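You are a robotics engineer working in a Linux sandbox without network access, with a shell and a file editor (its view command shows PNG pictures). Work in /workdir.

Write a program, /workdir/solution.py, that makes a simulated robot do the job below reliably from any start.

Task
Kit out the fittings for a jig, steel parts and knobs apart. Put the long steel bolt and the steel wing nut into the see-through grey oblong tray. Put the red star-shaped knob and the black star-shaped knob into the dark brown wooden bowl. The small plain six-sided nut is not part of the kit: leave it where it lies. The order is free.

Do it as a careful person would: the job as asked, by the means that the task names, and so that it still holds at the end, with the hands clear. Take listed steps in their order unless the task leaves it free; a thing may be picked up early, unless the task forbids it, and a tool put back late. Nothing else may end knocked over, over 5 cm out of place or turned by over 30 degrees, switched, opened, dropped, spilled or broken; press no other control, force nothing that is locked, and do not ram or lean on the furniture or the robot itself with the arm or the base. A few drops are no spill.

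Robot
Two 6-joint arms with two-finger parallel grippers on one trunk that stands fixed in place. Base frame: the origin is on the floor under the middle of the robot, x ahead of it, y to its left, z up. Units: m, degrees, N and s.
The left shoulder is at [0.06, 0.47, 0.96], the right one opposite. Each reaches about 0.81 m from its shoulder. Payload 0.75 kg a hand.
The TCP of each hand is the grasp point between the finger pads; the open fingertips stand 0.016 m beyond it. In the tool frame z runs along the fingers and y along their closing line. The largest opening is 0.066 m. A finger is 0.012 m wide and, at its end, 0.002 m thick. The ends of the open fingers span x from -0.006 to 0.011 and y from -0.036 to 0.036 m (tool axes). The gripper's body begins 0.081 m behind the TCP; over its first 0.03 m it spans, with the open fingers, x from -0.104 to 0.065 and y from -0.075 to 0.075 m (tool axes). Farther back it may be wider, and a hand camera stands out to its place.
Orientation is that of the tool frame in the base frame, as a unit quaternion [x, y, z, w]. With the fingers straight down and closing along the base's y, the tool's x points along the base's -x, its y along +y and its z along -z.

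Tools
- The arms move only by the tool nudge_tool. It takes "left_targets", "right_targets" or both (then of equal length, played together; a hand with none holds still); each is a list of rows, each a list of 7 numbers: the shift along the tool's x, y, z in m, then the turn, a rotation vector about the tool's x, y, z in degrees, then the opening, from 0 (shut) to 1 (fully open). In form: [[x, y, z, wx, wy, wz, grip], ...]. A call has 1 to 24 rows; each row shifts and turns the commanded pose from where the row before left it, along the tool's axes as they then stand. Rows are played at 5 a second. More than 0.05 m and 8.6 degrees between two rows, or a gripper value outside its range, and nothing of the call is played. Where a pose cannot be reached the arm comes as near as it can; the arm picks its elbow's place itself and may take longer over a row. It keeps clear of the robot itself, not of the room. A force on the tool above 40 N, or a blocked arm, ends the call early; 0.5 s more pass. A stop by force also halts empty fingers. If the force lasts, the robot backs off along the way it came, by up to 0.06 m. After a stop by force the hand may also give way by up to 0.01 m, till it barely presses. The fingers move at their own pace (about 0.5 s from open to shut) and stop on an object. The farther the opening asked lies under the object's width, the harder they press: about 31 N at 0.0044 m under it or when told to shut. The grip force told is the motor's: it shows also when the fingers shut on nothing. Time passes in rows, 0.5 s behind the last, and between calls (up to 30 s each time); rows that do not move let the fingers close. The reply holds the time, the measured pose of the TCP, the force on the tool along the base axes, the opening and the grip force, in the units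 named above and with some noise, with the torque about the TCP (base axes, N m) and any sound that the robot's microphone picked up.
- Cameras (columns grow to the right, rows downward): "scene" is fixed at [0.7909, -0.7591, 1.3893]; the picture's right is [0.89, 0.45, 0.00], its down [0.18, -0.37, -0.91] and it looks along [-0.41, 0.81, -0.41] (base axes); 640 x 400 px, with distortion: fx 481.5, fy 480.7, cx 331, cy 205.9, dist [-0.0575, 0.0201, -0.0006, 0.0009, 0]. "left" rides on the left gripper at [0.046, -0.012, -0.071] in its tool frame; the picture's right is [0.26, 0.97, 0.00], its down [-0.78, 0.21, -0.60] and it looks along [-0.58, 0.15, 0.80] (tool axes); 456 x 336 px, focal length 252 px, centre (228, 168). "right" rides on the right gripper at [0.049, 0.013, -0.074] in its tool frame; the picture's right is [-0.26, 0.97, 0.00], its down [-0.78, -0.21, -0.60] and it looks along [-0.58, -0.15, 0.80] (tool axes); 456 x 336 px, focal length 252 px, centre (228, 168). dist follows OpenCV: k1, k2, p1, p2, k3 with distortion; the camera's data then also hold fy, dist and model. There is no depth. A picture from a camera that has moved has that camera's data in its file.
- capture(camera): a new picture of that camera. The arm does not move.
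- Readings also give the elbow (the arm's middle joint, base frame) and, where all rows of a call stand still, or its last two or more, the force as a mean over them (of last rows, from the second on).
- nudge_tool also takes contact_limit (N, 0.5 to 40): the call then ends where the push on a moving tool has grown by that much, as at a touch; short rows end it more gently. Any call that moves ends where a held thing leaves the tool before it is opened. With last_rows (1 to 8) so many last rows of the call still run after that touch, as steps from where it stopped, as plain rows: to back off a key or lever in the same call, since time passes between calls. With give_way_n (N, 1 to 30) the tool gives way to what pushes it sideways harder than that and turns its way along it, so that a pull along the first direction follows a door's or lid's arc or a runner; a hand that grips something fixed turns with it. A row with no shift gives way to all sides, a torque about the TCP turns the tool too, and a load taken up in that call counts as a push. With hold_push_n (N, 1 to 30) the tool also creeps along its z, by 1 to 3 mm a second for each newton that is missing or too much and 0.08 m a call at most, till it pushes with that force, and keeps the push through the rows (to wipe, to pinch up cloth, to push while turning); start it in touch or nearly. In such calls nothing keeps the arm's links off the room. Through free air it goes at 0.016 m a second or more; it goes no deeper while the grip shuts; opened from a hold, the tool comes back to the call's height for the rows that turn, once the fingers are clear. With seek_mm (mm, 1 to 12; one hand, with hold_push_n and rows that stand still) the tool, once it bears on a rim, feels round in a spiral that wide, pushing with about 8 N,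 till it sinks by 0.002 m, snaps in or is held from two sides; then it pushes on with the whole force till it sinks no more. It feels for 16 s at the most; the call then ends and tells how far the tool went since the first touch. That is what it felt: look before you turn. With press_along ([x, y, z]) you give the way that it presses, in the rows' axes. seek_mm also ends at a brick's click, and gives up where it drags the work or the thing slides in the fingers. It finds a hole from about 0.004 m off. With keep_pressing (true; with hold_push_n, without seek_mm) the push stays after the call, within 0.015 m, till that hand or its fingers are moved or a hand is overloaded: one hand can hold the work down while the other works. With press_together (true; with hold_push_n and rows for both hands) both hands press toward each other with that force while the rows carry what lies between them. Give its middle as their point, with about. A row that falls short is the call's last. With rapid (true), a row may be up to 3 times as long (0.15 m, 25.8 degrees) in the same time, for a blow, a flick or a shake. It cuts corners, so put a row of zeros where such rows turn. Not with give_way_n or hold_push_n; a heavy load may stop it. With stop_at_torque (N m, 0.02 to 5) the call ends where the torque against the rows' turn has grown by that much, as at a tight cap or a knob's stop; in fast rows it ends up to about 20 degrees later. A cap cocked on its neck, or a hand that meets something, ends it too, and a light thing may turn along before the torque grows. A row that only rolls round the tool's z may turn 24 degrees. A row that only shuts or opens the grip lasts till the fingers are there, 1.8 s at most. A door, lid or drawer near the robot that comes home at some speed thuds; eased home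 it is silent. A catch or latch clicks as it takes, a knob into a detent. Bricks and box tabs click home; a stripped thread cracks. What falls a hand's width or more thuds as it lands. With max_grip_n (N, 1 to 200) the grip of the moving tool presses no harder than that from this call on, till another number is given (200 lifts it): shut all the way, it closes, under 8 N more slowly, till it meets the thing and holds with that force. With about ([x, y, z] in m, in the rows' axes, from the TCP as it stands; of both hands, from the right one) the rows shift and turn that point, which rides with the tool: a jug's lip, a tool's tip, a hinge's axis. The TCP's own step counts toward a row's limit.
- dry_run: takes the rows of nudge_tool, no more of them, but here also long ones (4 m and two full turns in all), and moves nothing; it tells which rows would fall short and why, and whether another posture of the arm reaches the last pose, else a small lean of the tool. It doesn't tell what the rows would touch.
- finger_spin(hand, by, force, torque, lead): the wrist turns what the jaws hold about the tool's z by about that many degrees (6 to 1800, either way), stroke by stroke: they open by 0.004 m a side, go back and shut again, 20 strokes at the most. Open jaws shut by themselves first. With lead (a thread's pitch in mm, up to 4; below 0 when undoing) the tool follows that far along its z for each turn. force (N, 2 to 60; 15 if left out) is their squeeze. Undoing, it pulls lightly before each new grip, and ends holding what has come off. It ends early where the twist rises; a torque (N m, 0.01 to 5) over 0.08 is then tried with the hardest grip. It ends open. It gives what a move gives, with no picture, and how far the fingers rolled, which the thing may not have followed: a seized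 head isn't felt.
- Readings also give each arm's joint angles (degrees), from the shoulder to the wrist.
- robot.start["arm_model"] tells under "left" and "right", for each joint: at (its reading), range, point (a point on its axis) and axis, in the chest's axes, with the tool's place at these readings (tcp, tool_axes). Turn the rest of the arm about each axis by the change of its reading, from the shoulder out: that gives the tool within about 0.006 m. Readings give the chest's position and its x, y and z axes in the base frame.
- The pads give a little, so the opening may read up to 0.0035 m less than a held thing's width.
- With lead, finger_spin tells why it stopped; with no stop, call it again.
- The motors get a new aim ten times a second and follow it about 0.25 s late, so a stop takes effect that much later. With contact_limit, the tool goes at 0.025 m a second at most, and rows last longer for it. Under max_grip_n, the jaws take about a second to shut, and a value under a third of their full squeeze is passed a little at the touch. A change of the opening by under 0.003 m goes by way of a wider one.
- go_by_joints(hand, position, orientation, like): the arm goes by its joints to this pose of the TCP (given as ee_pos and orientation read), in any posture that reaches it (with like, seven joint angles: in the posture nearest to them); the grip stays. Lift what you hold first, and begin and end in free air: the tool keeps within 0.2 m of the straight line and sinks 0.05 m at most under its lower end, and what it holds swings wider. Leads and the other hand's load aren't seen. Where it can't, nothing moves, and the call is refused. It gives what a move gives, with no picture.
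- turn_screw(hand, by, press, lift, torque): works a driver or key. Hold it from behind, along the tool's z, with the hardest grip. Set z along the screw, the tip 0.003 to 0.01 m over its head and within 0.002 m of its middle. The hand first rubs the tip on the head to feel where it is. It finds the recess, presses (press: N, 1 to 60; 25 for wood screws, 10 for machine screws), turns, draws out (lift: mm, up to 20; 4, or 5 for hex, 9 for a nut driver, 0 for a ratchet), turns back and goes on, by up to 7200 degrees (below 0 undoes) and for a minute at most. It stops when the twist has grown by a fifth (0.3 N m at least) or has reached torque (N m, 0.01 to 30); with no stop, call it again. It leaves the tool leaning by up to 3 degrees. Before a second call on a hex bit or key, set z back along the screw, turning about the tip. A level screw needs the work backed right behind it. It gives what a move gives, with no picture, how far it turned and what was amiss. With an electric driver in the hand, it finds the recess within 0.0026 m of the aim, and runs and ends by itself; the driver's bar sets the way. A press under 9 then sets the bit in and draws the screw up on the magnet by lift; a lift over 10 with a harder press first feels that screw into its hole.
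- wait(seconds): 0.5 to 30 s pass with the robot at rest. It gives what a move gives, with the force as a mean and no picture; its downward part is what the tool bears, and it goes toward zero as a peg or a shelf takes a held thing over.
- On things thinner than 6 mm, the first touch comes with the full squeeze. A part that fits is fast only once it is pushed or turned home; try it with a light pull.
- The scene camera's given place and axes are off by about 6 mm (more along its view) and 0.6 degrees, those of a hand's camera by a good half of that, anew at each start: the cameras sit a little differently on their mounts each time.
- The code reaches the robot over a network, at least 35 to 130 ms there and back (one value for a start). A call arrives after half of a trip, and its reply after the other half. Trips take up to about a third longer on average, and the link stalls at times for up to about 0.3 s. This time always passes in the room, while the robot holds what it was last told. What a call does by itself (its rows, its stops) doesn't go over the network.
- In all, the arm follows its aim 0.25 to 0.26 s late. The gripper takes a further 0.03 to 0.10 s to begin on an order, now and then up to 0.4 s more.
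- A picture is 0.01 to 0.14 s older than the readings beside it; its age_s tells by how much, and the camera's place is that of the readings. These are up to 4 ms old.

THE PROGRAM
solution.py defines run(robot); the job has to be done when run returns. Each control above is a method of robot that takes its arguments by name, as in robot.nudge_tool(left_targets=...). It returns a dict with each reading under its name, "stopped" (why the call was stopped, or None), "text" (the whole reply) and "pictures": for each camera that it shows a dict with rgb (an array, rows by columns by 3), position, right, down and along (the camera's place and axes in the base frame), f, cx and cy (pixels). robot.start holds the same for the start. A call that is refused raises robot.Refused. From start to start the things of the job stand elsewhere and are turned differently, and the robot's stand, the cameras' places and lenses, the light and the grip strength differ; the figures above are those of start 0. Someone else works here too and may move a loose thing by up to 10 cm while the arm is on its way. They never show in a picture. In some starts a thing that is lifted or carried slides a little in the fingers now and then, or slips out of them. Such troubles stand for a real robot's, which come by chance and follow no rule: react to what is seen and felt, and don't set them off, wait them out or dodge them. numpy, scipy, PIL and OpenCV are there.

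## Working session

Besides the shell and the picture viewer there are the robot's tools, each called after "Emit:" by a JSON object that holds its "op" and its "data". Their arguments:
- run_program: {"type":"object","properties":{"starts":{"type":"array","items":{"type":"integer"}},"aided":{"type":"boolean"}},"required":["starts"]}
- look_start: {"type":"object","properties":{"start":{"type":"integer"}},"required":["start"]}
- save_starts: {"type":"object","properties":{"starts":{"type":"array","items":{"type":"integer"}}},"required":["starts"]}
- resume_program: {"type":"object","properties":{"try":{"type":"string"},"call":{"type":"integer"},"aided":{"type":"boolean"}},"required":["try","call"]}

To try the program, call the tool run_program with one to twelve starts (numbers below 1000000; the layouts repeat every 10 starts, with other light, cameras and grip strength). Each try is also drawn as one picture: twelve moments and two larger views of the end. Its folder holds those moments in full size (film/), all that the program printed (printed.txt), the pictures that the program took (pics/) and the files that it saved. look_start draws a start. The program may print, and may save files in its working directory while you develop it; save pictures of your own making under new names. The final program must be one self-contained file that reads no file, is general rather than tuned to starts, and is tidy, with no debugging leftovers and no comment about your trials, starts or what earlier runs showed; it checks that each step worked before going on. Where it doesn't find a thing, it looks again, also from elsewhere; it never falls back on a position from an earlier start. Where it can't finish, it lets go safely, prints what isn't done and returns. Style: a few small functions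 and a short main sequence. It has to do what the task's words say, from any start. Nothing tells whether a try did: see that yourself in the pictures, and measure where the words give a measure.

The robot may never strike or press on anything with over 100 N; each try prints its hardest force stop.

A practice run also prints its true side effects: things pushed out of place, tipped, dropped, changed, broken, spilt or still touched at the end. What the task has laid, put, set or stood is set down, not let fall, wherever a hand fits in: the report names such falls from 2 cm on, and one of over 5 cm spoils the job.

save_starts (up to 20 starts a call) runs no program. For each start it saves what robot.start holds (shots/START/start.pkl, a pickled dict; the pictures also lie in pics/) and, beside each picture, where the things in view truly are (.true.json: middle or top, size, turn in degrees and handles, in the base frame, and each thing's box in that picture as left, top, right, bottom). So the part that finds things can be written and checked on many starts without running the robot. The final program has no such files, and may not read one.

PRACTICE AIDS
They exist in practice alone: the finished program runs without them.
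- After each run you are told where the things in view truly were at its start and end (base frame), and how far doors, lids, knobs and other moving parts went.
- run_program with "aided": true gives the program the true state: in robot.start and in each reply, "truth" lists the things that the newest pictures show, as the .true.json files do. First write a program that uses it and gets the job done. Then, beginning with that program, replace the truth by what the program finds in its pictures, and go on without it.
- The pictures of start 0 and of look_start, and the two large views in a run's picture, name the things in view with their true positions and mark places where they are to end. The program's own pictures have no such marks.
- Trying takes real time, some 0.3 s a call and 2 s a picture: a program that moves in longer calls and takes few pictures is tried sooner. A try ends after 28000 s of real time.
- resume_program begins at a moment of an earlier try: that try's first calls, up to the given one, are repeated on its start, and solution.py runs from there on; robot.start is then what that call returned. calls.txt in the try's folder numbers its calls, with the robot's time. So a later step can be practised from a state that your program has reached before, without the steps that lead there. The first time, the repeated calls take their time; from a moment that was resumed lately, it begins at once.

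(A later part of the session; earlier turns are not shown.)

Emit:
{"op": "run_program", "data": {"starts": [2,32,13,3], "aided": true}}

```text
start 2: the program ran to its end; ended at 441 s after 320 calls; force stops 0; side effects: none; picture: runs/025_start2/film.png
truly, at the start (base frame, m): bolt middle [0.69, -0.302, 0.939], turned -125.0 degrees; clear parts tray middle [0.507, -0.135, 0.947], turned 134.0 degrees; wing nut middle [0.762, -0.178, 0.94], turned 154.0 degrees; star knob middle [0.557, 0.244, 0.95], turned -26.0 degrees; turned walnut bowl middle [0.695, 0.103, 0.957], turned -14.0 degrees; star knob middle [0.793, 0.255, 0.95], turned 40.0 degrees
truly, at the end (base frame, m): bolt middle [0.48, -0.162, 0.942], turned -145.0 degrees; clear parts tray middle [0.506, -0.135, 0.947], turned 134.0 degrees; wing nut middle [0.534, -0.108, 0.943], turned -167.0 degrees; star knob middle [0.7, 0.1, 0.956], turned -35.0 degrees; turned walnut bowl middle [0.695, 0.103, 0.957], turned -14.0 degrees; star knob middle [0.674, 0.115, 0.969], turned 35.0 degrees
truly, parts that move: end chest top drawer slides from 0 (shut) to 420 (open) mm: 0 at the start, 0 to 0 on the way, 0 at the end; end chest second drawer slides from 0 (shut) to 420 (open) mm: 0 at the start, 0 to 0 on the way, 0 at the end
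en 0.066 
[295 402s]    go right err [ 0.9 -0.7  2. ] turn 0.3 D 0.566 F [-24.7, -1.2, -12.0] open 0.066 
[296 402s]   way left [ 0.46 -0.05  1.1 ] gap 0.054
[297 406s]    go right err [ 0.5 -4.  12.3] turn 4.0 D 0.554 F [-19.5, -16.7, -12.1] open 0.066 
[298 407s]    go right err [0.6 1.2 0.5] turn 0.4 D 0.554 F [21.3, 16.9, 9.9] open 0.066 
[299 407s]   way left [ 0.29 -0.04  1.16] gap 0.127
[300 410s]    go left err [-5.8 -0.9  0.5] turn 1.4 D 0.558 F [3.4, -4.7, -3.4] open 0.0665 
[301 411s]    go left err [ 0.1 -0.9  0.4] turn 0.3 D 0.558 F [7.5, -19.6, 11.2] open 0.0665 
[302 413s]    go right err [-3.6 -1.4  0.4] turn 2.7 D 0.540 F [-1.2, 0.5, -9.6] open 0.066 
[303 414s]    go right err [ 1.8 -0.7 -2. ] turn 0.2 D 0.540 F [-5.9, -3.7, -2.1] open 0.066 
[304 414s]   way left [ 0.29 -0.04  1.16] gap 0.193
[305 417s]    go right err [-2.4  1.8  2.2] turn 1.5 D 0.541 F [-8.5, -2.3, -12.2] open 0.066 
[306 418s]    go right err [ 1.3 -0.2 -0.1] turn 0.3 D 0.541 F [-6.5, -3.6, -1.5] open 0.066 
[307 418s]   way left [ 0.29 -0.04  1.16] gap 0.170
[308 421s]    go right err [ 3.1  0.8 -2.2] turn 2.9 D 0.549 F [-17.5, -10.8, -16.2] open 0.066 
[309 422s]    go right err [0.2 0.6 1.8] turn 0.5 D 0.549 F [18.3, 10.3, 14.2] open 0.066 
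red knob: the red knob is nowhere to be seen
[310 422s]   way right [ 0.4  -0.13  1.22] gap 0.040
[311 425s]    go right err [ 4.4  1.6 -6. ] turn 1.1 D 0.542 F [10.5, 11.4, 11.4] open 0.066 
[312 426s]    go right err [-0.2 -0.8 -0.6] turn 0.4 D 0.542 F [1.8, 3.7, -2.9] open 0.066 
[313 430s]    go left err [ 8.1 -1.6  5.9] turn 1.5 D 0.568 F [-20.8, 11.8, -6.6] open 0.0665 
[314 431s]    go left err [ 0.5  2.2 -0.9] turn 0.3 D 0.568 F [24.9, -12.7, 6.5] open 0.0665 
[315 431s]   follow bowl [-0.5  0.5  0.   0. ] 0.85/1.0
[315 431s]   inside black knob 0 [0.693 0.091 0.    0.01 ] 0.73/0.7 [array([-3., -1.,  0.])]
[316 434s]    go right err [-7.  -1.5  5.7] turn 0.8 D 0.475 F [10.0, 6.9, 9.2] open 0.066 
[317 435s]    go right err [ 4.7  0.1 -3.7] turn 1.0 D 0.475 F [-10.7, -6.0, -10.0] open 0.066 
[318 436s]    go right err [-0.9 -0.3  5.2] turn 1.2 D 0.475 F [10.1, 4.7, 9.8] open 0.066 
[319 440s]    go left err [ 0.7  0.9 -2.1] turn 3.8 D 0.480 F [9.7, -5.7, 6.0] open 0.0665 
[320 441s]    go left err [ 2.6 -1.1 -4.3] turn 1.1 D 0.480 F [-8.7, 5.3, -10.7] open 0.0665 
The bolt is in the tray.
The wing nut is in the tray.
NOT DONE: the red knob was not seen in the bowl.
The black knob is in the bowl.
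peak MB 665 cpu 53.209824

start 32: the program ran to its end; ended at 250 s after 187 calls; force stops 0; side effects: none; picture: runs/025_start32/film.png
truly, at the start (base frame, m): bolt middle [0.69, -0.302, 0.939], turned -125.0 degrees; clear parts tray middle [0.507, -0.135, 0.947], turned 134.0 degrees; wing nut middle [0.762, -0.178, 0.94], turned 154.0 degrees; star knob middle [0.557, 0.244, 0.95], turned -26.0 degrees; turned walnut bowl middle [0.695, 0.103, 0.957], turned -14.0 degrees; star knob middle [0.793, 0.255, 0.95], turned 40.0 degrees
truly, at the end (base frame, m): bolt middle [0.504, -0.152, 0.942], turned -167.0 degrees; clear parts tray middle [0.511, -0.131, 0.947], turned 133.0 degrees; star knob middle [0.692, 0.103, 0.956], turned -21.0 degrees; turned walnut bowl middle [0.695, 0.103, 0.957], turned -14.0 degrees; star knob middle [0.695, 0.129, 0.97], turned 20.0 degrees
truly, parts that move: end chest top drawer slides from 0 (shut) to 420 (open) mm: 0 at the start, 0 to 0 on the way, 0 at the end; end chest second drawer slides from 0 (shut) to 420 (open) mm: 0 at the start, 0 to 0 on the way, 0 at the end
   go left err [ 0.6 -0.6 -0.5] turn 0.3 D 0.554 F [0.6, -2.1, 8.3] open 0.0656 
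[169 225s]    go right err [-10.6  -4.7  25.9] turn 2.6 D 0.559 F [3.3, 3.9, 6.0] open 0.0654 
[170 226s]    go right err [-0.1  1.7 -0.1] turn 0.2 D 0.559 F [-18.4, -14.2, -9.2] open 0.0654 
[171 226s]   follow tray [-0.6  0.6  1.1  0. ] 0.95/0.8
[171 226s]   inside bolt 0 [ 5.120e-01 -1.620e-01  3.366e+00  2.000e-03] 0.48/1.0 [array([2., 4., 0.])]
[171 226s]   inside bolt 0 [ 5.640e-01 -8.900e-02  6.034e+00  2.000e-03] 0.27/1.0 [array([61., 77.,  0.])]
[171 226s]   way left [0.36 0.1  1.22] gap 0.131
[172 228s]    go left err [ 2.9 -0.3 -1.8] turn 0.6 D 0.578 F [-12.6, 13.8, -17.0] open 0.0656 
[173 230s]    go right err [ 3.2 -1.   0.4] turn 0.5 D 0.575 F [-20.7, -17.3, -10.7] open 0.0654 
[174 230s]   follow tray [ 0.6  0.  -1.1  0. ] 0.95/0.2
[174 230s]   inside wing nut 0 [ 0.55  -0.081  0.997  0.002] 0.53/1.0 [array([ 1., -0.,  0.])]
[174 230s]   way right [ 0.45 -0.09  1.18] gap 0.097
[175 232s]    go right err [2.8 2.2 0.1] turn 1.3 D 0.554 F [17.8, 16.9, 14.2] open 0.0654 
[176 233s]    go right err [0.  1.3 0.2] turn 0.6 D 0.554 F [14.5, 16.3, 11.7] open 0.0654 
[177 236s]    go left err [-1.6  5.6 14.6] turn 2.2 D 0.564 F [-19.0, 10.1, -5.2] open 0.0656 
[178 237s]    go left err [ 1.4  0.8 -0.5] turn 0.3 D 0.564 F [-18.0, 11.4, -5.5] open 0.0656 
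[179 237s]   follow bowl [-0.5  0.9  0.   0. ] 0.82/1.0
[179 237s]   inside red knob 0 [0.685 0.075 0.    0.01 ] 0.77/0.3 [array([ -6., -17.,   0.])]
[179 237s]   way right [ 0.47 -0.08  1.18] gap 0.146
[180 239s]    go right err [ 1.5 -1.1 -1.4] turn 0.4 D 0.575 F [-18.0, -17.4, -18.1] open 0.0654 
[181 240s]    go left err [-0.9 -1.   0.4] turn 0.4 D 0.578 F [-23.2, 12.3, -8.2] open 0.0656 
[182 240s]   follow bowl [ 0.9 -0.5  0.   0. ] 0.80/0.9
[182 240s]   inside black knob 0 [0.717 0.105 0.    0.01 ] 0.82/1.0 [array([1., 0., 0.])]
[183 243s]    go right err [-5.4 -2.1 18.7] turn 1.7 D 0.474 F [10.4, 7.8, 9.4] open 0.0654 
[184 244s]    go right err [ 3.9  1.8 -4.8] turn 0.8 D 0.474 F [0.8, 2.2, 8.3] open 0.0654 
[185 246s]    go right err [-2.6 -1.4  2.5] turn 0.7 D 0.474 F [10.8, 6.3, 7.7] open 0.0654 
[186 249s]    go left err [3.3 1.1 4.5] turn 3.5 D 0.480 F [8.6, -5.3, 5.8] open 0.0656 
[187 250s]    go left err [0.5 0.2 0.3] turn 0.5 D 0.480 F [11.3, -3.5, 9.8] open 0.0656 
The bolt is in the tray.
The wing nut is in the tray.
The red knob is in the bowl.
The black knob is in the bowl.
peak MB 470 cpu 30.768542

start 13: the program ran to its end; ended at 253 s after 195 calls; force stops 0; side effects: none; picture: runs/025_start13/film.png
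truly, at the start (base frame, m): bolt middle [0.528, -0.238, 0.939], turned -156.0 degrees; clear parts tray middle [0.556, -0.057, 0.947], turned 89.0 degrees; wing nut middle [0.62, -0.184, 0.94], turned 125.0 degrees; star knob middle [0.518, 0.282, 0.95], turned 180.0 degrees; turned walnut bowl middle [0.509, 0.131, 0.957], turned 159.0 degrees; star knob middle [0.683, 0.197, 0.95], turned 94.0 degrees
truly, at the end (base frame, m): clear parts tray middle [0.556, -0.057, 0.947], turned 89.0 degrees; wing nut middle [0.561, -0.056, 0.943], turned 158.0 degrees; star knob middle [0.52, 0.125, 0.956], turned 153.0 degrees; turned walnut bowl middle [0.509, 0.131, 0.957], turned 159.0 degrees; star knob middle [0.485, 0.138, 0.964], turned 59.0 degrees
truly, parts that move: narrow chest top drawer slides from 0 (shut) to 420 (open) mm: 0 at the start, 0 to 0 on the way, 0 at the end; narrow chest second drawer slides from 0 (shut) to 420 (open) mm: 0 at the start, 0 to 0 on the way, 0 at the end
0.0659 
[177 230s]    go right err [ 2.6  0.6 -1.3] turn 0.3 D 0.551 F [19.6, 19.4, 9.1] open 0.0659 
[178 230s]   follow tray [4.5 0.6 0.4 0. ] 0.90/0.9
[178 230s]   inside bolt 0 [ 5.240e-01 -4.400e-02  3.627e+00  2.000e-03] 0.44/1.0 [array([-3.,  1.,  0.])]
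[178 230s]   inside bolt 0 [ 0.528 -0.073  1.371  0.002] 0.31/1.0 [array([  4., -23.,   0.])]
[178 230s]   way left [0.37 0.12 1.22] gap 0.107
[179 232s]    go left err [ 1.8 -1.2 -0.7] turn 0.3 D 0.569 F [-14.1, 16.0, -19.9] open 0.0658 
[180 233s]    go right err [ 0.  -2.9  2.7] turn 0.2 D 0.573 F [-21.8, -17.4, -12.6] open 0.0659 
[181 233s]   follow tray [-3.9  0.   0.   0. ] 0.91/0.6
[181 233s]   inside wing nut 0 [ 0.564 -0.055 -0.35   0.002] 0.48/1.0 [array([0., 0., 0.])]
[181 233s]   inside wing nut 0 [ 0.558 -0.076  1.595  0.002] 0.34/1.0 [array([ -6., -21.,   0.])]
[181 233s]   way right [ 0.33 -0.08  1.21] gap 0.106
[182 237s]    go right err [0.1 5.2 0.3] turn 0.5 D 0.545 F [2.2, 2.3, -8.6] open 0.0659 
[183 239s]    go left err [ 0.4 -2.1 -6.7] turn 0.7 D 0.561 F [-18.8, 13.7, -9.4] open 0.0658 
[184 240s]    go left err [ 2.1 -1.1 -1.3] turn 0.1 D 0.561 F [-1.3, 1.8, -9.9] open 0.0658 
[185 240s]   follow bowl [0.  0.5 0.  0. ] 0.73/0.9
[185 240s]   inside red knob 1 [0.517 0.135 3.143 0.01 ] 0.68/1.0 [array([-2.,  3., 14.])]
[185 240s]   way right [ 0.31 -0.08  1.21] gap 0.167
[186 242s]    go right err [-1.4  1.3  1.7] turn 0.7 D 0.538 F [12.2, 16.9, 14.4] open 0.0659 
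[187 243s]    go right err [-2.3  1.3 -0.9] turn 0.6 D 0.538 F [-7.8, -9.7, -9.1] open 0.0659 
[188 244s]    go left err [ 0.3 -0.6  4.3] turn 1.2 D 0.572 F [-19.2, 16.6, -13.6] open 0.0658 
[189 244s]    go left err [-0.7 -1.7 -0.5] turn 0.6 D 0.572 F [-20.8, 16.0, -13.9] open 0.0658 
[190 244s]   follow bowl [0. 0. 0. 0.] 0.73/1.0
[190 244s]   inside black knob 0 [0.494 0.137 0.    0.01 ] 0.88/1.0 [array([-1.,  1.,  0.])]
[191 248s]    go right err [ 2.1 -3.6  5.6] turn 1.5 D 0.476 F [13.5, 7.0, 10.3] open 0.0659 
[192 249s]    go right err [ 1.  -0.4 -0.1] turn 0.2 D 0.476 F [13.2, 5.4, 10.8] open 0.0659 
[193 251s]    go left err [ 2.4 -0.9 10.5] turn 1.1 D 0.475 F [12.0, -7.6, 8.8] open 0.0658 
[194 252s]    go left err [0.1 0.2 1.1] turn 0.8 D 0.475 F [12.3, -6.1, 11.0] open 0.0658 
[195 253s]    go left err [ 1.1 -1.1 -1.9] turn 0.3 D 0.475 F [-9.6, 6.1, -12.1] open 0.0658 
The bolt is in the tray.
The wing nut is in the tray.
The red knob is in the bowl.
The black knob is in the bowl.
peak MB 508 cpu 35.827224

start 3: the program ran to its end; ended at 290 s after 218 calls; force stops 0; side effects: none; picture: runs/025_start3/film.png
truly, at the start (base frame, m): bolt middle [0.528, -0.238, 0.939], turned -156.0 degrees; clear parts tray middle [0.556, -0.057, 0.947], turned 89.0 degrees; wing nut middle [0.62, -0.184, 0.94], turned 125.0 degrees; star knob middle [0.518, 0.282, 0.95], turned 180.0 degrees; turned walnut bowl middle [0.509, 0.131, 0.957], turned 159.0 degrees; star knob middle [0.683, 0.197, 0.95], turned 94.0 degrees
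truly, at the end (base frame, m): bolt middle [0.534, -0.046, 0.941], turned -155.0 degrees; clear parts tray middle [0.553, -0.06, 0.947], turned 89.0 degrees; wing nut middle [0.603, -0.047, 0.943], turned 17.0 degrees; star knob middle [0.513, 0.123, 0.956], turned 158.0 degrees; turned walnut bowl middle [0.509, 0.131, 0.957], turned 158.0 degrees; star knob middle [0.491, 0.151, 0.963], turned 94.0 degrees
truly, parts that move: narrow chest top drawer slides from 0 (shut) to 420 (open) mm: 0 at the start, 0 to 0 on the way, 0 at the end
.0 [array([ 11., -10.,  10.])]
[198 261s]   way left [0.35 0.13 1.22] gap 0.098
[199 264s]    go left err [-3.1  0.  -2.1] turn 0.7 D 0.553 F [-0.7, 0.4, -8.4] open 0.0663 
[200 264s]    go left err [ 0.  -2.5 -0.5] turn 0.2 D 0.553 F [-7.9, 9.1, -10.7] open 0.0663 
[201 267s]    go right err [ 2.3  7.4 -6.5] turn 0.9 D 0.564 F [-21.2, -18.8, -11.4] open 0.0655 
[202 268s]    go right err [ 1.6  1.1 -2.2] turn 0.2 D 0.564 F [22.5, 21.4, 9.1] open 0.0655 
[203 268s]   follow tray [ 2.6  0.  -1.1  0. ] 0.94/0.7
[203 268s]   inside bolt 0 [ 5.430e-01 -4.200e-02  3.541e+00  2.000e-03] 0.53/1.0 [array([-3., -2.,  0.])]
[203 268s]   way left [0.38 0.13 1.2 ] gap 0.125
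[204 270s]    go left err [ 1.7 -0.8 -2.3] turn 0.4 D 0.534 F [13.4, -15.7, 14.3] open 0.0663 
[205 271s]    go right err [2.7 0.6 4.4] turn 0.5 D 0.575 F [-24.3, -18.0, -11.1] open 0.0655 
[206 271s]   follow tray [-1.3  0.   1.8  0. ] 0.95/0.2
[206 271s]   inside wing nut 0 [ 0.606 -0.047  0.423  0.002] 0.60/1.0 [array([-0.,  0.,  0.])]
[206 271s]   way right [ 0.32 -0.09  1.2 ] gap 0.127
[207 275s]    go right err [-3.8  3.2  1.8] turn 0.7 D 0.539 F [-0.3, -0.6, -9.9] open 0.0655 
[208 276s]    go right err [-0.9  2.8  0.8] turn 0.7 D 0.539 F [9.7, 17.9, 15.0] open 0.0655 
[209 278s]    go left err [ 0.3 -4.6 -0.9] turn 0.9 D 0.560 F [-20.8, 14.3, -13.3] open 0.0663 
[210 279s]    go left err [ 1.2 -0.5 -0.3] turn 0.2 D 0.560 F [22.0, -18.6, 11.6] open 0.0663 
[211 279s]   follow bowl [ 0.  -0.5  0.   0. ] 0.83/0.9
[211 279s]   inside red knob 0 [0.51  0.105 0.    0.01 ] 0.71/0.5 [array([ -3., -23.,   0.])]
[211 279s]   way right [ 0.32 -0.07  1.2 ] gap 0.163
[212 280s]    go right err [ 0.8  0.9 -1.6] turn 0.2 D 0.543 F [-8.6, -16.1, -16.4] open 0.0655 
[213 282s]    go left err [-0.3  0.5  0. ] turn 0.3 D 0.572 F [-21.4, 15.4, -14.8] open 0.0663 
[214 282s]   follow bowl [0.5 0.5 0.  0. ] 0.82/1.0
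[214 282s]   inside black knob 0 [0.501 0.145 0.    0.01 ] 0.88/1.0 [array([-0.,  1.,  0.])]
[215 285s]    go right err [ 5.6 -3.5  3.1] turn 1.4 D 0.475 F [11.8, 7.4, 8.9] open 0.0655 
[216 286s]    go right err [ 0.7  1.  -0.2] turn 0.4 D 0.475 F [12.8, 5.6, 11.6] open 0.0655 
[217 288s]    go left err [ 3.2 -1.9 10.5] turn 1.2 D 0.475 F [10.1, -6.6, 6.7] open 0.0663 
[218 290s]    go left err [ 0.2 -0.2  0.4] turn 0.4 D 0.475 F [10.9, -7.1, 11.6] open 0.0663 
The bolt is in the tray.
The wing nut is in the tray.
The red knob is in the bowl.
The black knob is in the bowl.
peak MB 534 cpu 38.500378
```

```bash
cd /workdir; grep -vE "   go | way " runs/025_start2/printed.txt | cut -c1-200 | sed -n '1,200p'; ls runs/025_start2/pics | tr '\n' ' '; cat mm.py
```

```text
[34 46s] extent 0.338 -0.555 0.534
[34 46s]   cand tray 0 [ 0.508 -0.148  0.76   0.   ] 0.92/2.3
[34 46s]   cand bowl 0 [0.702 0.087 0.    0.   ] 0.96/2.2
[34 46s]   cand red knob 0 [0.566 0.233 0.    0.   ] 0.83/2.6
[34 46s]   cand black knob 0 [0.803 0.236 0.    0.   ] 0.69/3.0
[34 46s]   cand bolt 0 [ 0.692 -0.313  4.064  0.   ] 0.78/3.0
[34 46s]   cand wing nut 0 [ 0.764 -0.195  2.694  0.   ] 0.77/3.0
[34 46s]  grasp bolt right margin 3 tilt 36 heading 44 yaw 233 open 0.066 D 0.568
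[41 65s]   follow tray [ 2.6  0.6 -0.7  0. ] 0.92/1.0
[42 65s]   follow bolt [ 0.4 -2.2  2.9  0. ] 0.80/1.0
[44 67s]   follow bolt [-0.9 -0.9  0.   0. ] 0.74/1.0
[46 69s]   follow bolt [-1.3  0.4 -2.1  0. ] 0.73/1.0
[49 71s]   follow bolt [-0.9 -0.9 -0.7  0. ] 0.71/1.0
[50 73s]  gripped bolt 0.0084 31.0 at [7.  0.4 8.2]
[50 73s]  release cost 6.2 tilt 36 load [-0.026 -0.025  0.012] bottom 0.004 D 0.429 back 0.000 wide -0.001
[55 82s]   follow tray [3.9 1.3 0.  0. ] 0.94/1.0
[58 85s]   follow tray [ 2.6  0.  -0.7  0. ] 0.94/0.8
[67 96s]   follow tray [0.  2.6 0.  0. ] 0.96/0.9
[67 96s]   inside bolt 0 [ 4.87e-01 -1.70e-01  3.74e+00  2.00e-03] 0.50/1.0 [array([1., 1., 2.])]
[67 96s]  want askew 66
[67 96s]  grasp wing nut right margin 3 tilt 60 heading 36 yaw 154 open 0.066 D 0.595
[73 103s]   follow tray [ 1.3 -1.3 -2.1  0. ] 0.91/1.0
[74 103s]   follow wing nut [-1.4 -1.   2.9  0. ] 0.79/1.0
[77 107s]   follow wing nut [0.  0.5 0.  0. ] 0.74/1.0
[81 112s]   follow wing nut [0.5 0.  1.4 0. ] 0.58/0.7
[84 114s]   follow wing nut [0.5 0.  0.  0. ] 0.56/0.4
[85 116s]  gripped wing nut 0.0132 31.7 at [10.3  0.6  3.9]
[85 116s]  release cost 11.0 tilt 44 load [0.026 0.025 0.017] bottom 0.007 D 0.472 back 0.000 wide -0.009
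[90 124s]   follow tray [ 3.2 -1.3 -0.4  0. ] 0.95/0.9
[93 127s]   follow tray [ 1.3 -3.9 -1.4  0. ] 0.94/0.5
[102 138s]   follow tray [-1.9 -2.6 -1.8  0. ] 0.95/0.3
[102 138s]   inside wing nut 0 [ 0.537 -0.119  0.299  0.002] 0.51/1.0 [array([3., 2., 2.])]
[102 138s]  grasp red knob left margin 3 tilt 46 heading -25 yaw 0 open 0.066 D 0.444
[108 146s]   follow bowl [-0.5 -0.5  0.   0. ] 0.95/1.0
[109 146s]   follow red knob [-2.3 -0.6  0.   0. ] 0.86/1.0
[111 149s]   follow red knob [1.1 0.  0.  0. ] 0.86/1.0
[113 151s]   follow red knob [-1.7  0.   0.   0. ] 0.83/1.0
[117 155s]   follow red knob [0. 0. 0. 0.] 0.84/1.0
[118 156s]  gripped red knob 0.0066 31.6 at [6.6 0.5 5.2]
[118 156s]  release cost 21.0 tilt 60 load [-0.019  0.012  0.04 ] bottom 0.023 D 0.567 back 0.003 wide -0.000
[121 163s]   follow bowl [ 0.5 -0.9  0.   0. ] 0.90/1.0
[125 167s]   follow bowl [0.9 0.5 0.  0. ] 0.86/0.8
[134 178s]   follow bowl [-2.7  1.4  0.   0. ] 0.85/1.0
[134 178s]   inside red knob 0 [0.699 0.088 0.    0.01 ] 0.92/0.9 [array([ 15., -10.,  10.])]
[134 178s]  grasp black knob left margin 3 tilt 70 heading -17 yaw 0 open 0.066 D 0.600
[140 185s]   follow bowl [ 1.8 -2.3  0.   0. ] 0.88/1.0
[141 185s]   follow black knob [-1.1  0.6  0.   0. ] 0.90/1.0
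[144 189s]   follow black knob [-1.1  0.   0.   0. ] 0.86/1.0
[146 190s]   follow black knob [-4.6  1.2  0.   0. ] 0.83/1.0
[148 192s]   follow black knob [0. 0. 0. 0.] 0.92/0.6
[149 193s]  gripped black knob 0.0065 31.3 at [ 4.3 -0.4  0.8]
[149 193s]  release cost 25.2 tilt 60 load [-0.032  0.016  0.044] bottom 0.028 D 0.560 back 0.000 wide -0.000
[153 201s]   follow bowl [ 3.6 -1.8  0.   0. ] 0.81/1.0
[160 209s]   follow bowl [ 1.4 -1.8  0.   0. ] 0.81/0.8
[168 219s]   follow bowl [-0.9  0.5  0.   0. ] 0.84/1.0
[168 219s]   inside black knob 0 [0.696 0.092 0.    0.01 ] 0.67/0.6 [array([ 31., -12.,  10.])]
[173 226s]   follow tray [2.6 2.6 2.1 0. ] 0.95/1.0
[173 226s]   inside bolt 0 [ 4.87e-01 -1.70e-01  3.74e+00  2.00e-03] 0.50/1.0 [array([ 1., -0.,  0.])]
[178 231s]   follow tray [-1.9 -1.9 -1.4  0. ] 0.95/0.3
[178 231s]   inside wing nut 0 [ 0.537 -0.119  0.274  0.002] 0.53/1.0 [array([0., 0., 0.])]
[183 239s]   follow bowl [0.5 0.  0.  0. ] 0.86/1.0
red knob: it is not seen in the bowl
red knob: the red knob is nowhere to be seen
[315 431s]   follow bowl [-0.5  0.5  0.   0. ] 0.85/1.0
[315 431s]   inside black knob 0 [0.693 0.091 0.    0.01 ] 0.73/0.7 [array([-3., -1.,  0.])]
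The bolt is in the tray.
The wing nut is in the tray.
NOT DONE: the red knob was not seen in the bowl.
The black knob is in the bowl.
peak MB 665 cpu 53.209824
000_left.json 000_left.png 000_right.json 000_right.png 000_scene.json 000_scene.png 002_right.json 002_right.png 005_right.json 005_right.png 007_right.json 007_right.png 010_right.json 010_right.png 012_right.json 012_right.png 014_right.json 014_right.png 017_right.json 017_right.png 019_right.json 019_right.png 023_left.json 023_left.png 025_left.json 025_left.png 028_left.json 028_left.png 030_left.json 030_left.png 033_left.json 033_left.png 035_left.json 035_left.png 037_left.json 037_left.png 040_left.json 040_left.png 050_left.json 050_left.png 051_right.json 051_right.png 053_right.json 053_right.png 056_right.json 056_right.png 059_right.json 059_right.png 067_left.json 067_left.png 070_left.json 070_left.png 081_right.json 081_right.png 089_left.json 089_left.png 090_right.json 090_right.png 093_right.json 093_right.png 098_right.json 098_right.png 101_right.json 101_right.png 109_left.json 109_left.png 112_left.json 112_left.png 123_right.json 123_right.png 130_right.json 130_right.png 131_left.json 131_left.png 133_left.json 133_left.png 135_left.json 135_left.png 140_left.json 140_left.png 145_right.json 145_right.png 149_right.json 149_right.png 159_left.json 159_left.png 166_right.json 166_right.png 167_left.json 167_left.png 170_left.json 170_left.png 172_left.json 172_left.png 174_left.json 174_left.png 180_right.json 180_right.png 188_right.json 188_right.png 197_left.json 197_left.png 202_right.json 202_right.png 208_right.json 208_right.png 213_left.json 213_left.png 218_left.json 218_left.png 221_left.json 221_left.png 225_left.json 225_left.png 230_left.json 230_left.png 234_left.json 234_left.png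 240_left.json 240_left.png 244_left.json 244_left.png 248_left.json 248_left.png 252_left.json 252_left.png 258_right.json 258_right.png 261_right.json 261_right.png 265_right.json 265_right.png 270_left.json 270_left.png 277_left.json 277_left.png 281_left.json 281_left.png 287_left.json 287_left.png 290_left.json 290_left.png 295_left.json 295_left.png 302_right.json 302_right.png 306_right.json 306_right.png 309_right.json 309_right.png 314_left.json 314_left.png 320_left.json 320_left.png 323_left.json 323_left.png 331_right.json 331_right.png 336_right.json 336_right.png 339_right.json 339_right.png 344_right.json 344_right.png 348_right.json 348_right.png 351_right.json 351_right.png 356_left.json 356_left.png import sys,cv2,numpy as np
ims=[]
for s in sys.argv[2:]:
    d,ps=s.split(':')
    for p in ps.split(','):
        import glob; f=glob.glob(f'runs/{d}/pics/{int(p):03d}_*.png')[0]
        ims.append(cv2.putText(cv2.imread(f),f'{d[-2:]}:{p}',(5,18),0,.6,(0,0,255),2))
while len(ims)%4: ims.append(ims[0]*0)
cv2.imwrite(f'v/{sys.argv[1]}.png',np.vstack([np.hstack(ims[i:i+4]) for i in range(0,len(ims),4)]))
```

```bash
cd /workdir && python3 mm.py a 025_start2:159,197,213,218,221,225,230,234,240,244,248,356
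```

```text
(no output)
```

View /workdir/v/a.png

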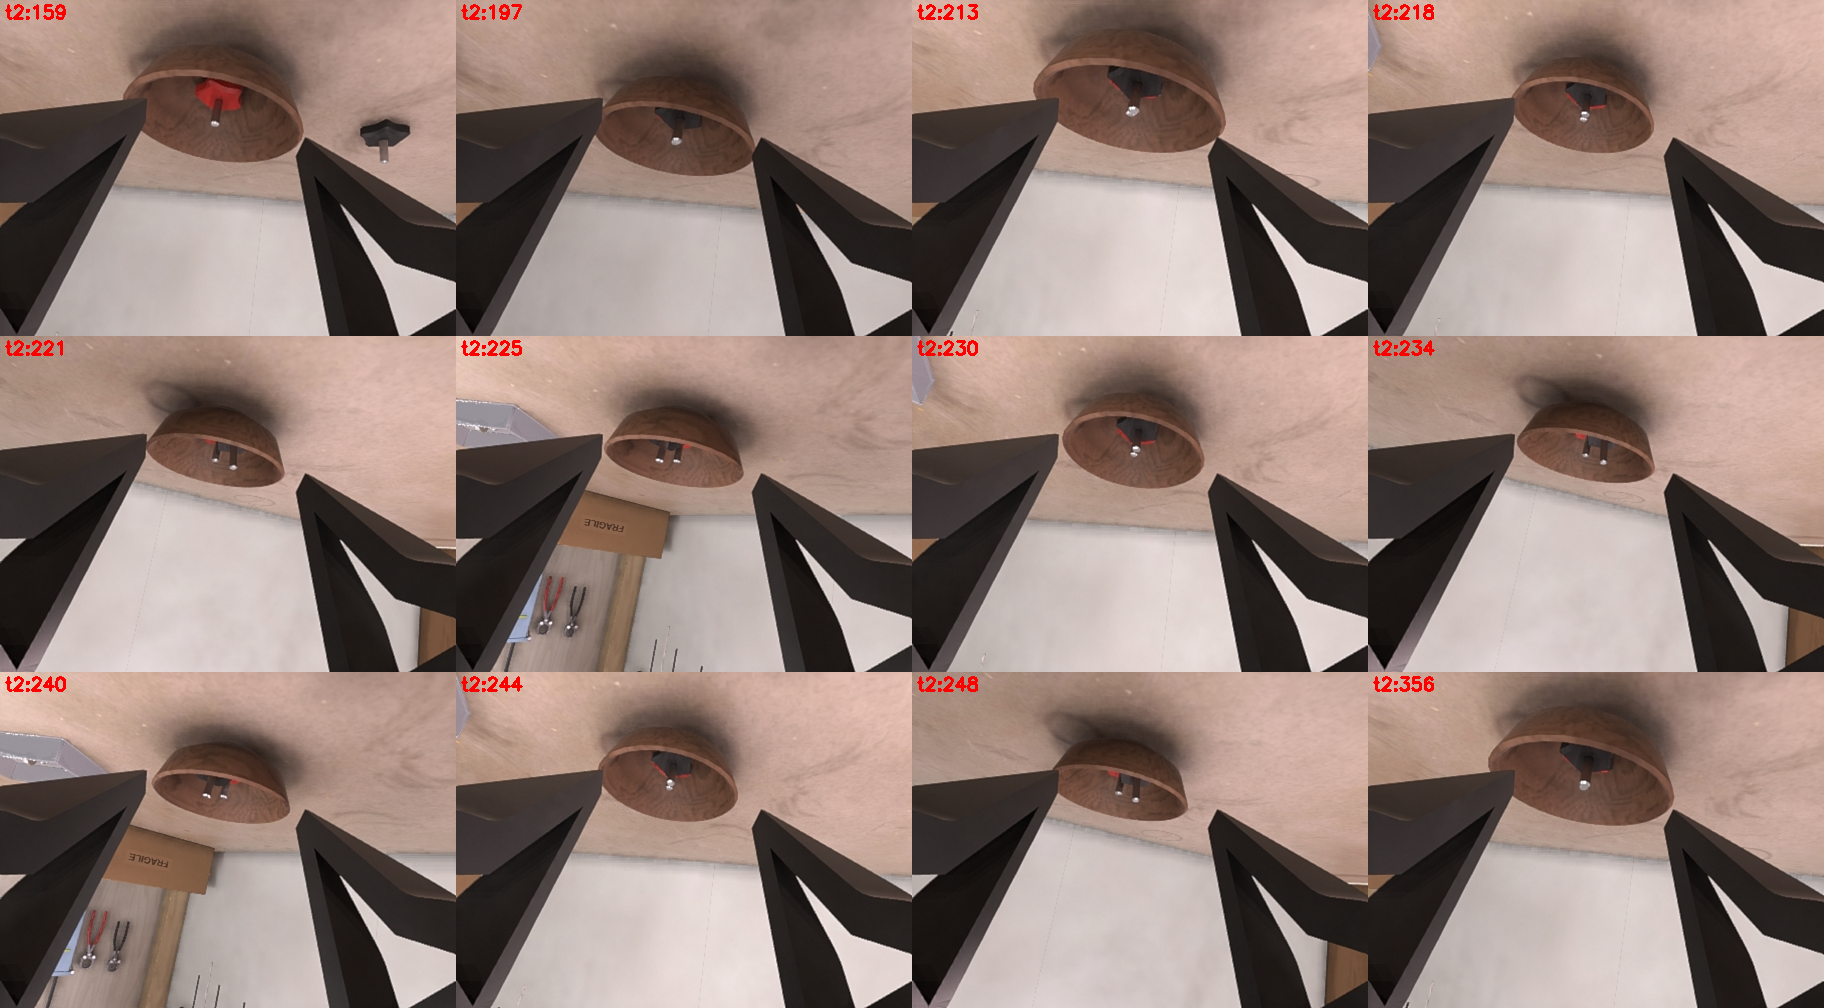

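```bash
cd /workdir && cat replay.py; python3 - <<'E'
import cv2,numpy as np
ims=[cv2.resize(cv2.imread(f'/workdir/runs/025_start2/pics/{k}_left.png')[30:170,110:330],None,fx=3,fy=3,interpolation=cv2.INTER_NEAREST) for k in (197,213,218,221,225,356)]
cv2.imwrite('/workdir/v/a.png',np.vstack([np.hstack(ims[:3]),np.hstack(ims[3:])]))
E
```

```text
import pickle,sys,time,glob
import numpy as np
np.set_printoptions(suppress=True,precision=2,linewidth=170)
def source(*files):
    g={}; exec(compile('\n'.join(open('src/'+f).read() for f in files),'src','exec'),g); return g
class Fake:
    def __init__(s,start): s.start=start
    def capture(s,camera): return s.next
def load(g,d):
    L=pickle.load(open(d+'/log.pkl','rb')); rb=Fake(L[0][2])
    arms={h:g['Arm'](rb,h) for h in('right','left')}; V=[]; T={}
    for i,(n,k,o) in enumerate(L[1:]):
        if 'left_ee_pos' in o:
            for a in arms.values(): a.reply=o
        if n=='capture' and k['camera']!='scene':
            rb.next=o; v=g['View'](arms[k['camera']],*([arms['left' if k['camera']=='right' else 'right']] if len(V)>=16 and arms['left'].tips is not None else [])); v.truth=[t for t in o.get('truth',[]) if 'size' in t]; v.call=i+1; V.append(v)
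    return arms,V
RUNS=[f'runs/005_start{s}' for s in (0,1,2,3,5,6,7,8,9,14)]
def loadcal(g,d):
    arms,V=load(g,d)
    for h,(e,t,b) in pickle.load(open(d+'/cal.pkl','rb')).items(): arms[h].errors,arms[h].tips,arms[h].bench_colour=e,t,b
    return load2(g,d,arms)
def load2(g,d,arms):
    L=pickle.load(open(d+'/log.pkl','rb')); rb=arms['left'].robot; V=[]
    for i,(n,k,o) in enumerate(L[1:]):
        if 'left_ee_pos' in o:
            for a in arms.values(): a.reply=o
        if n=='capture' and k['camera']!='scene':
            rb.next=o; v=g['View'](arms[k['camera']],*([arms['left' if k['camera']=='right' else 'right']] if len(V)>=16 and arms['left'].tips is not None else [])); v.truth=[t for t in o.get('truth',[]) if 'size' in t]; v.call=i+1; V.append(v)
    return arms,V
```

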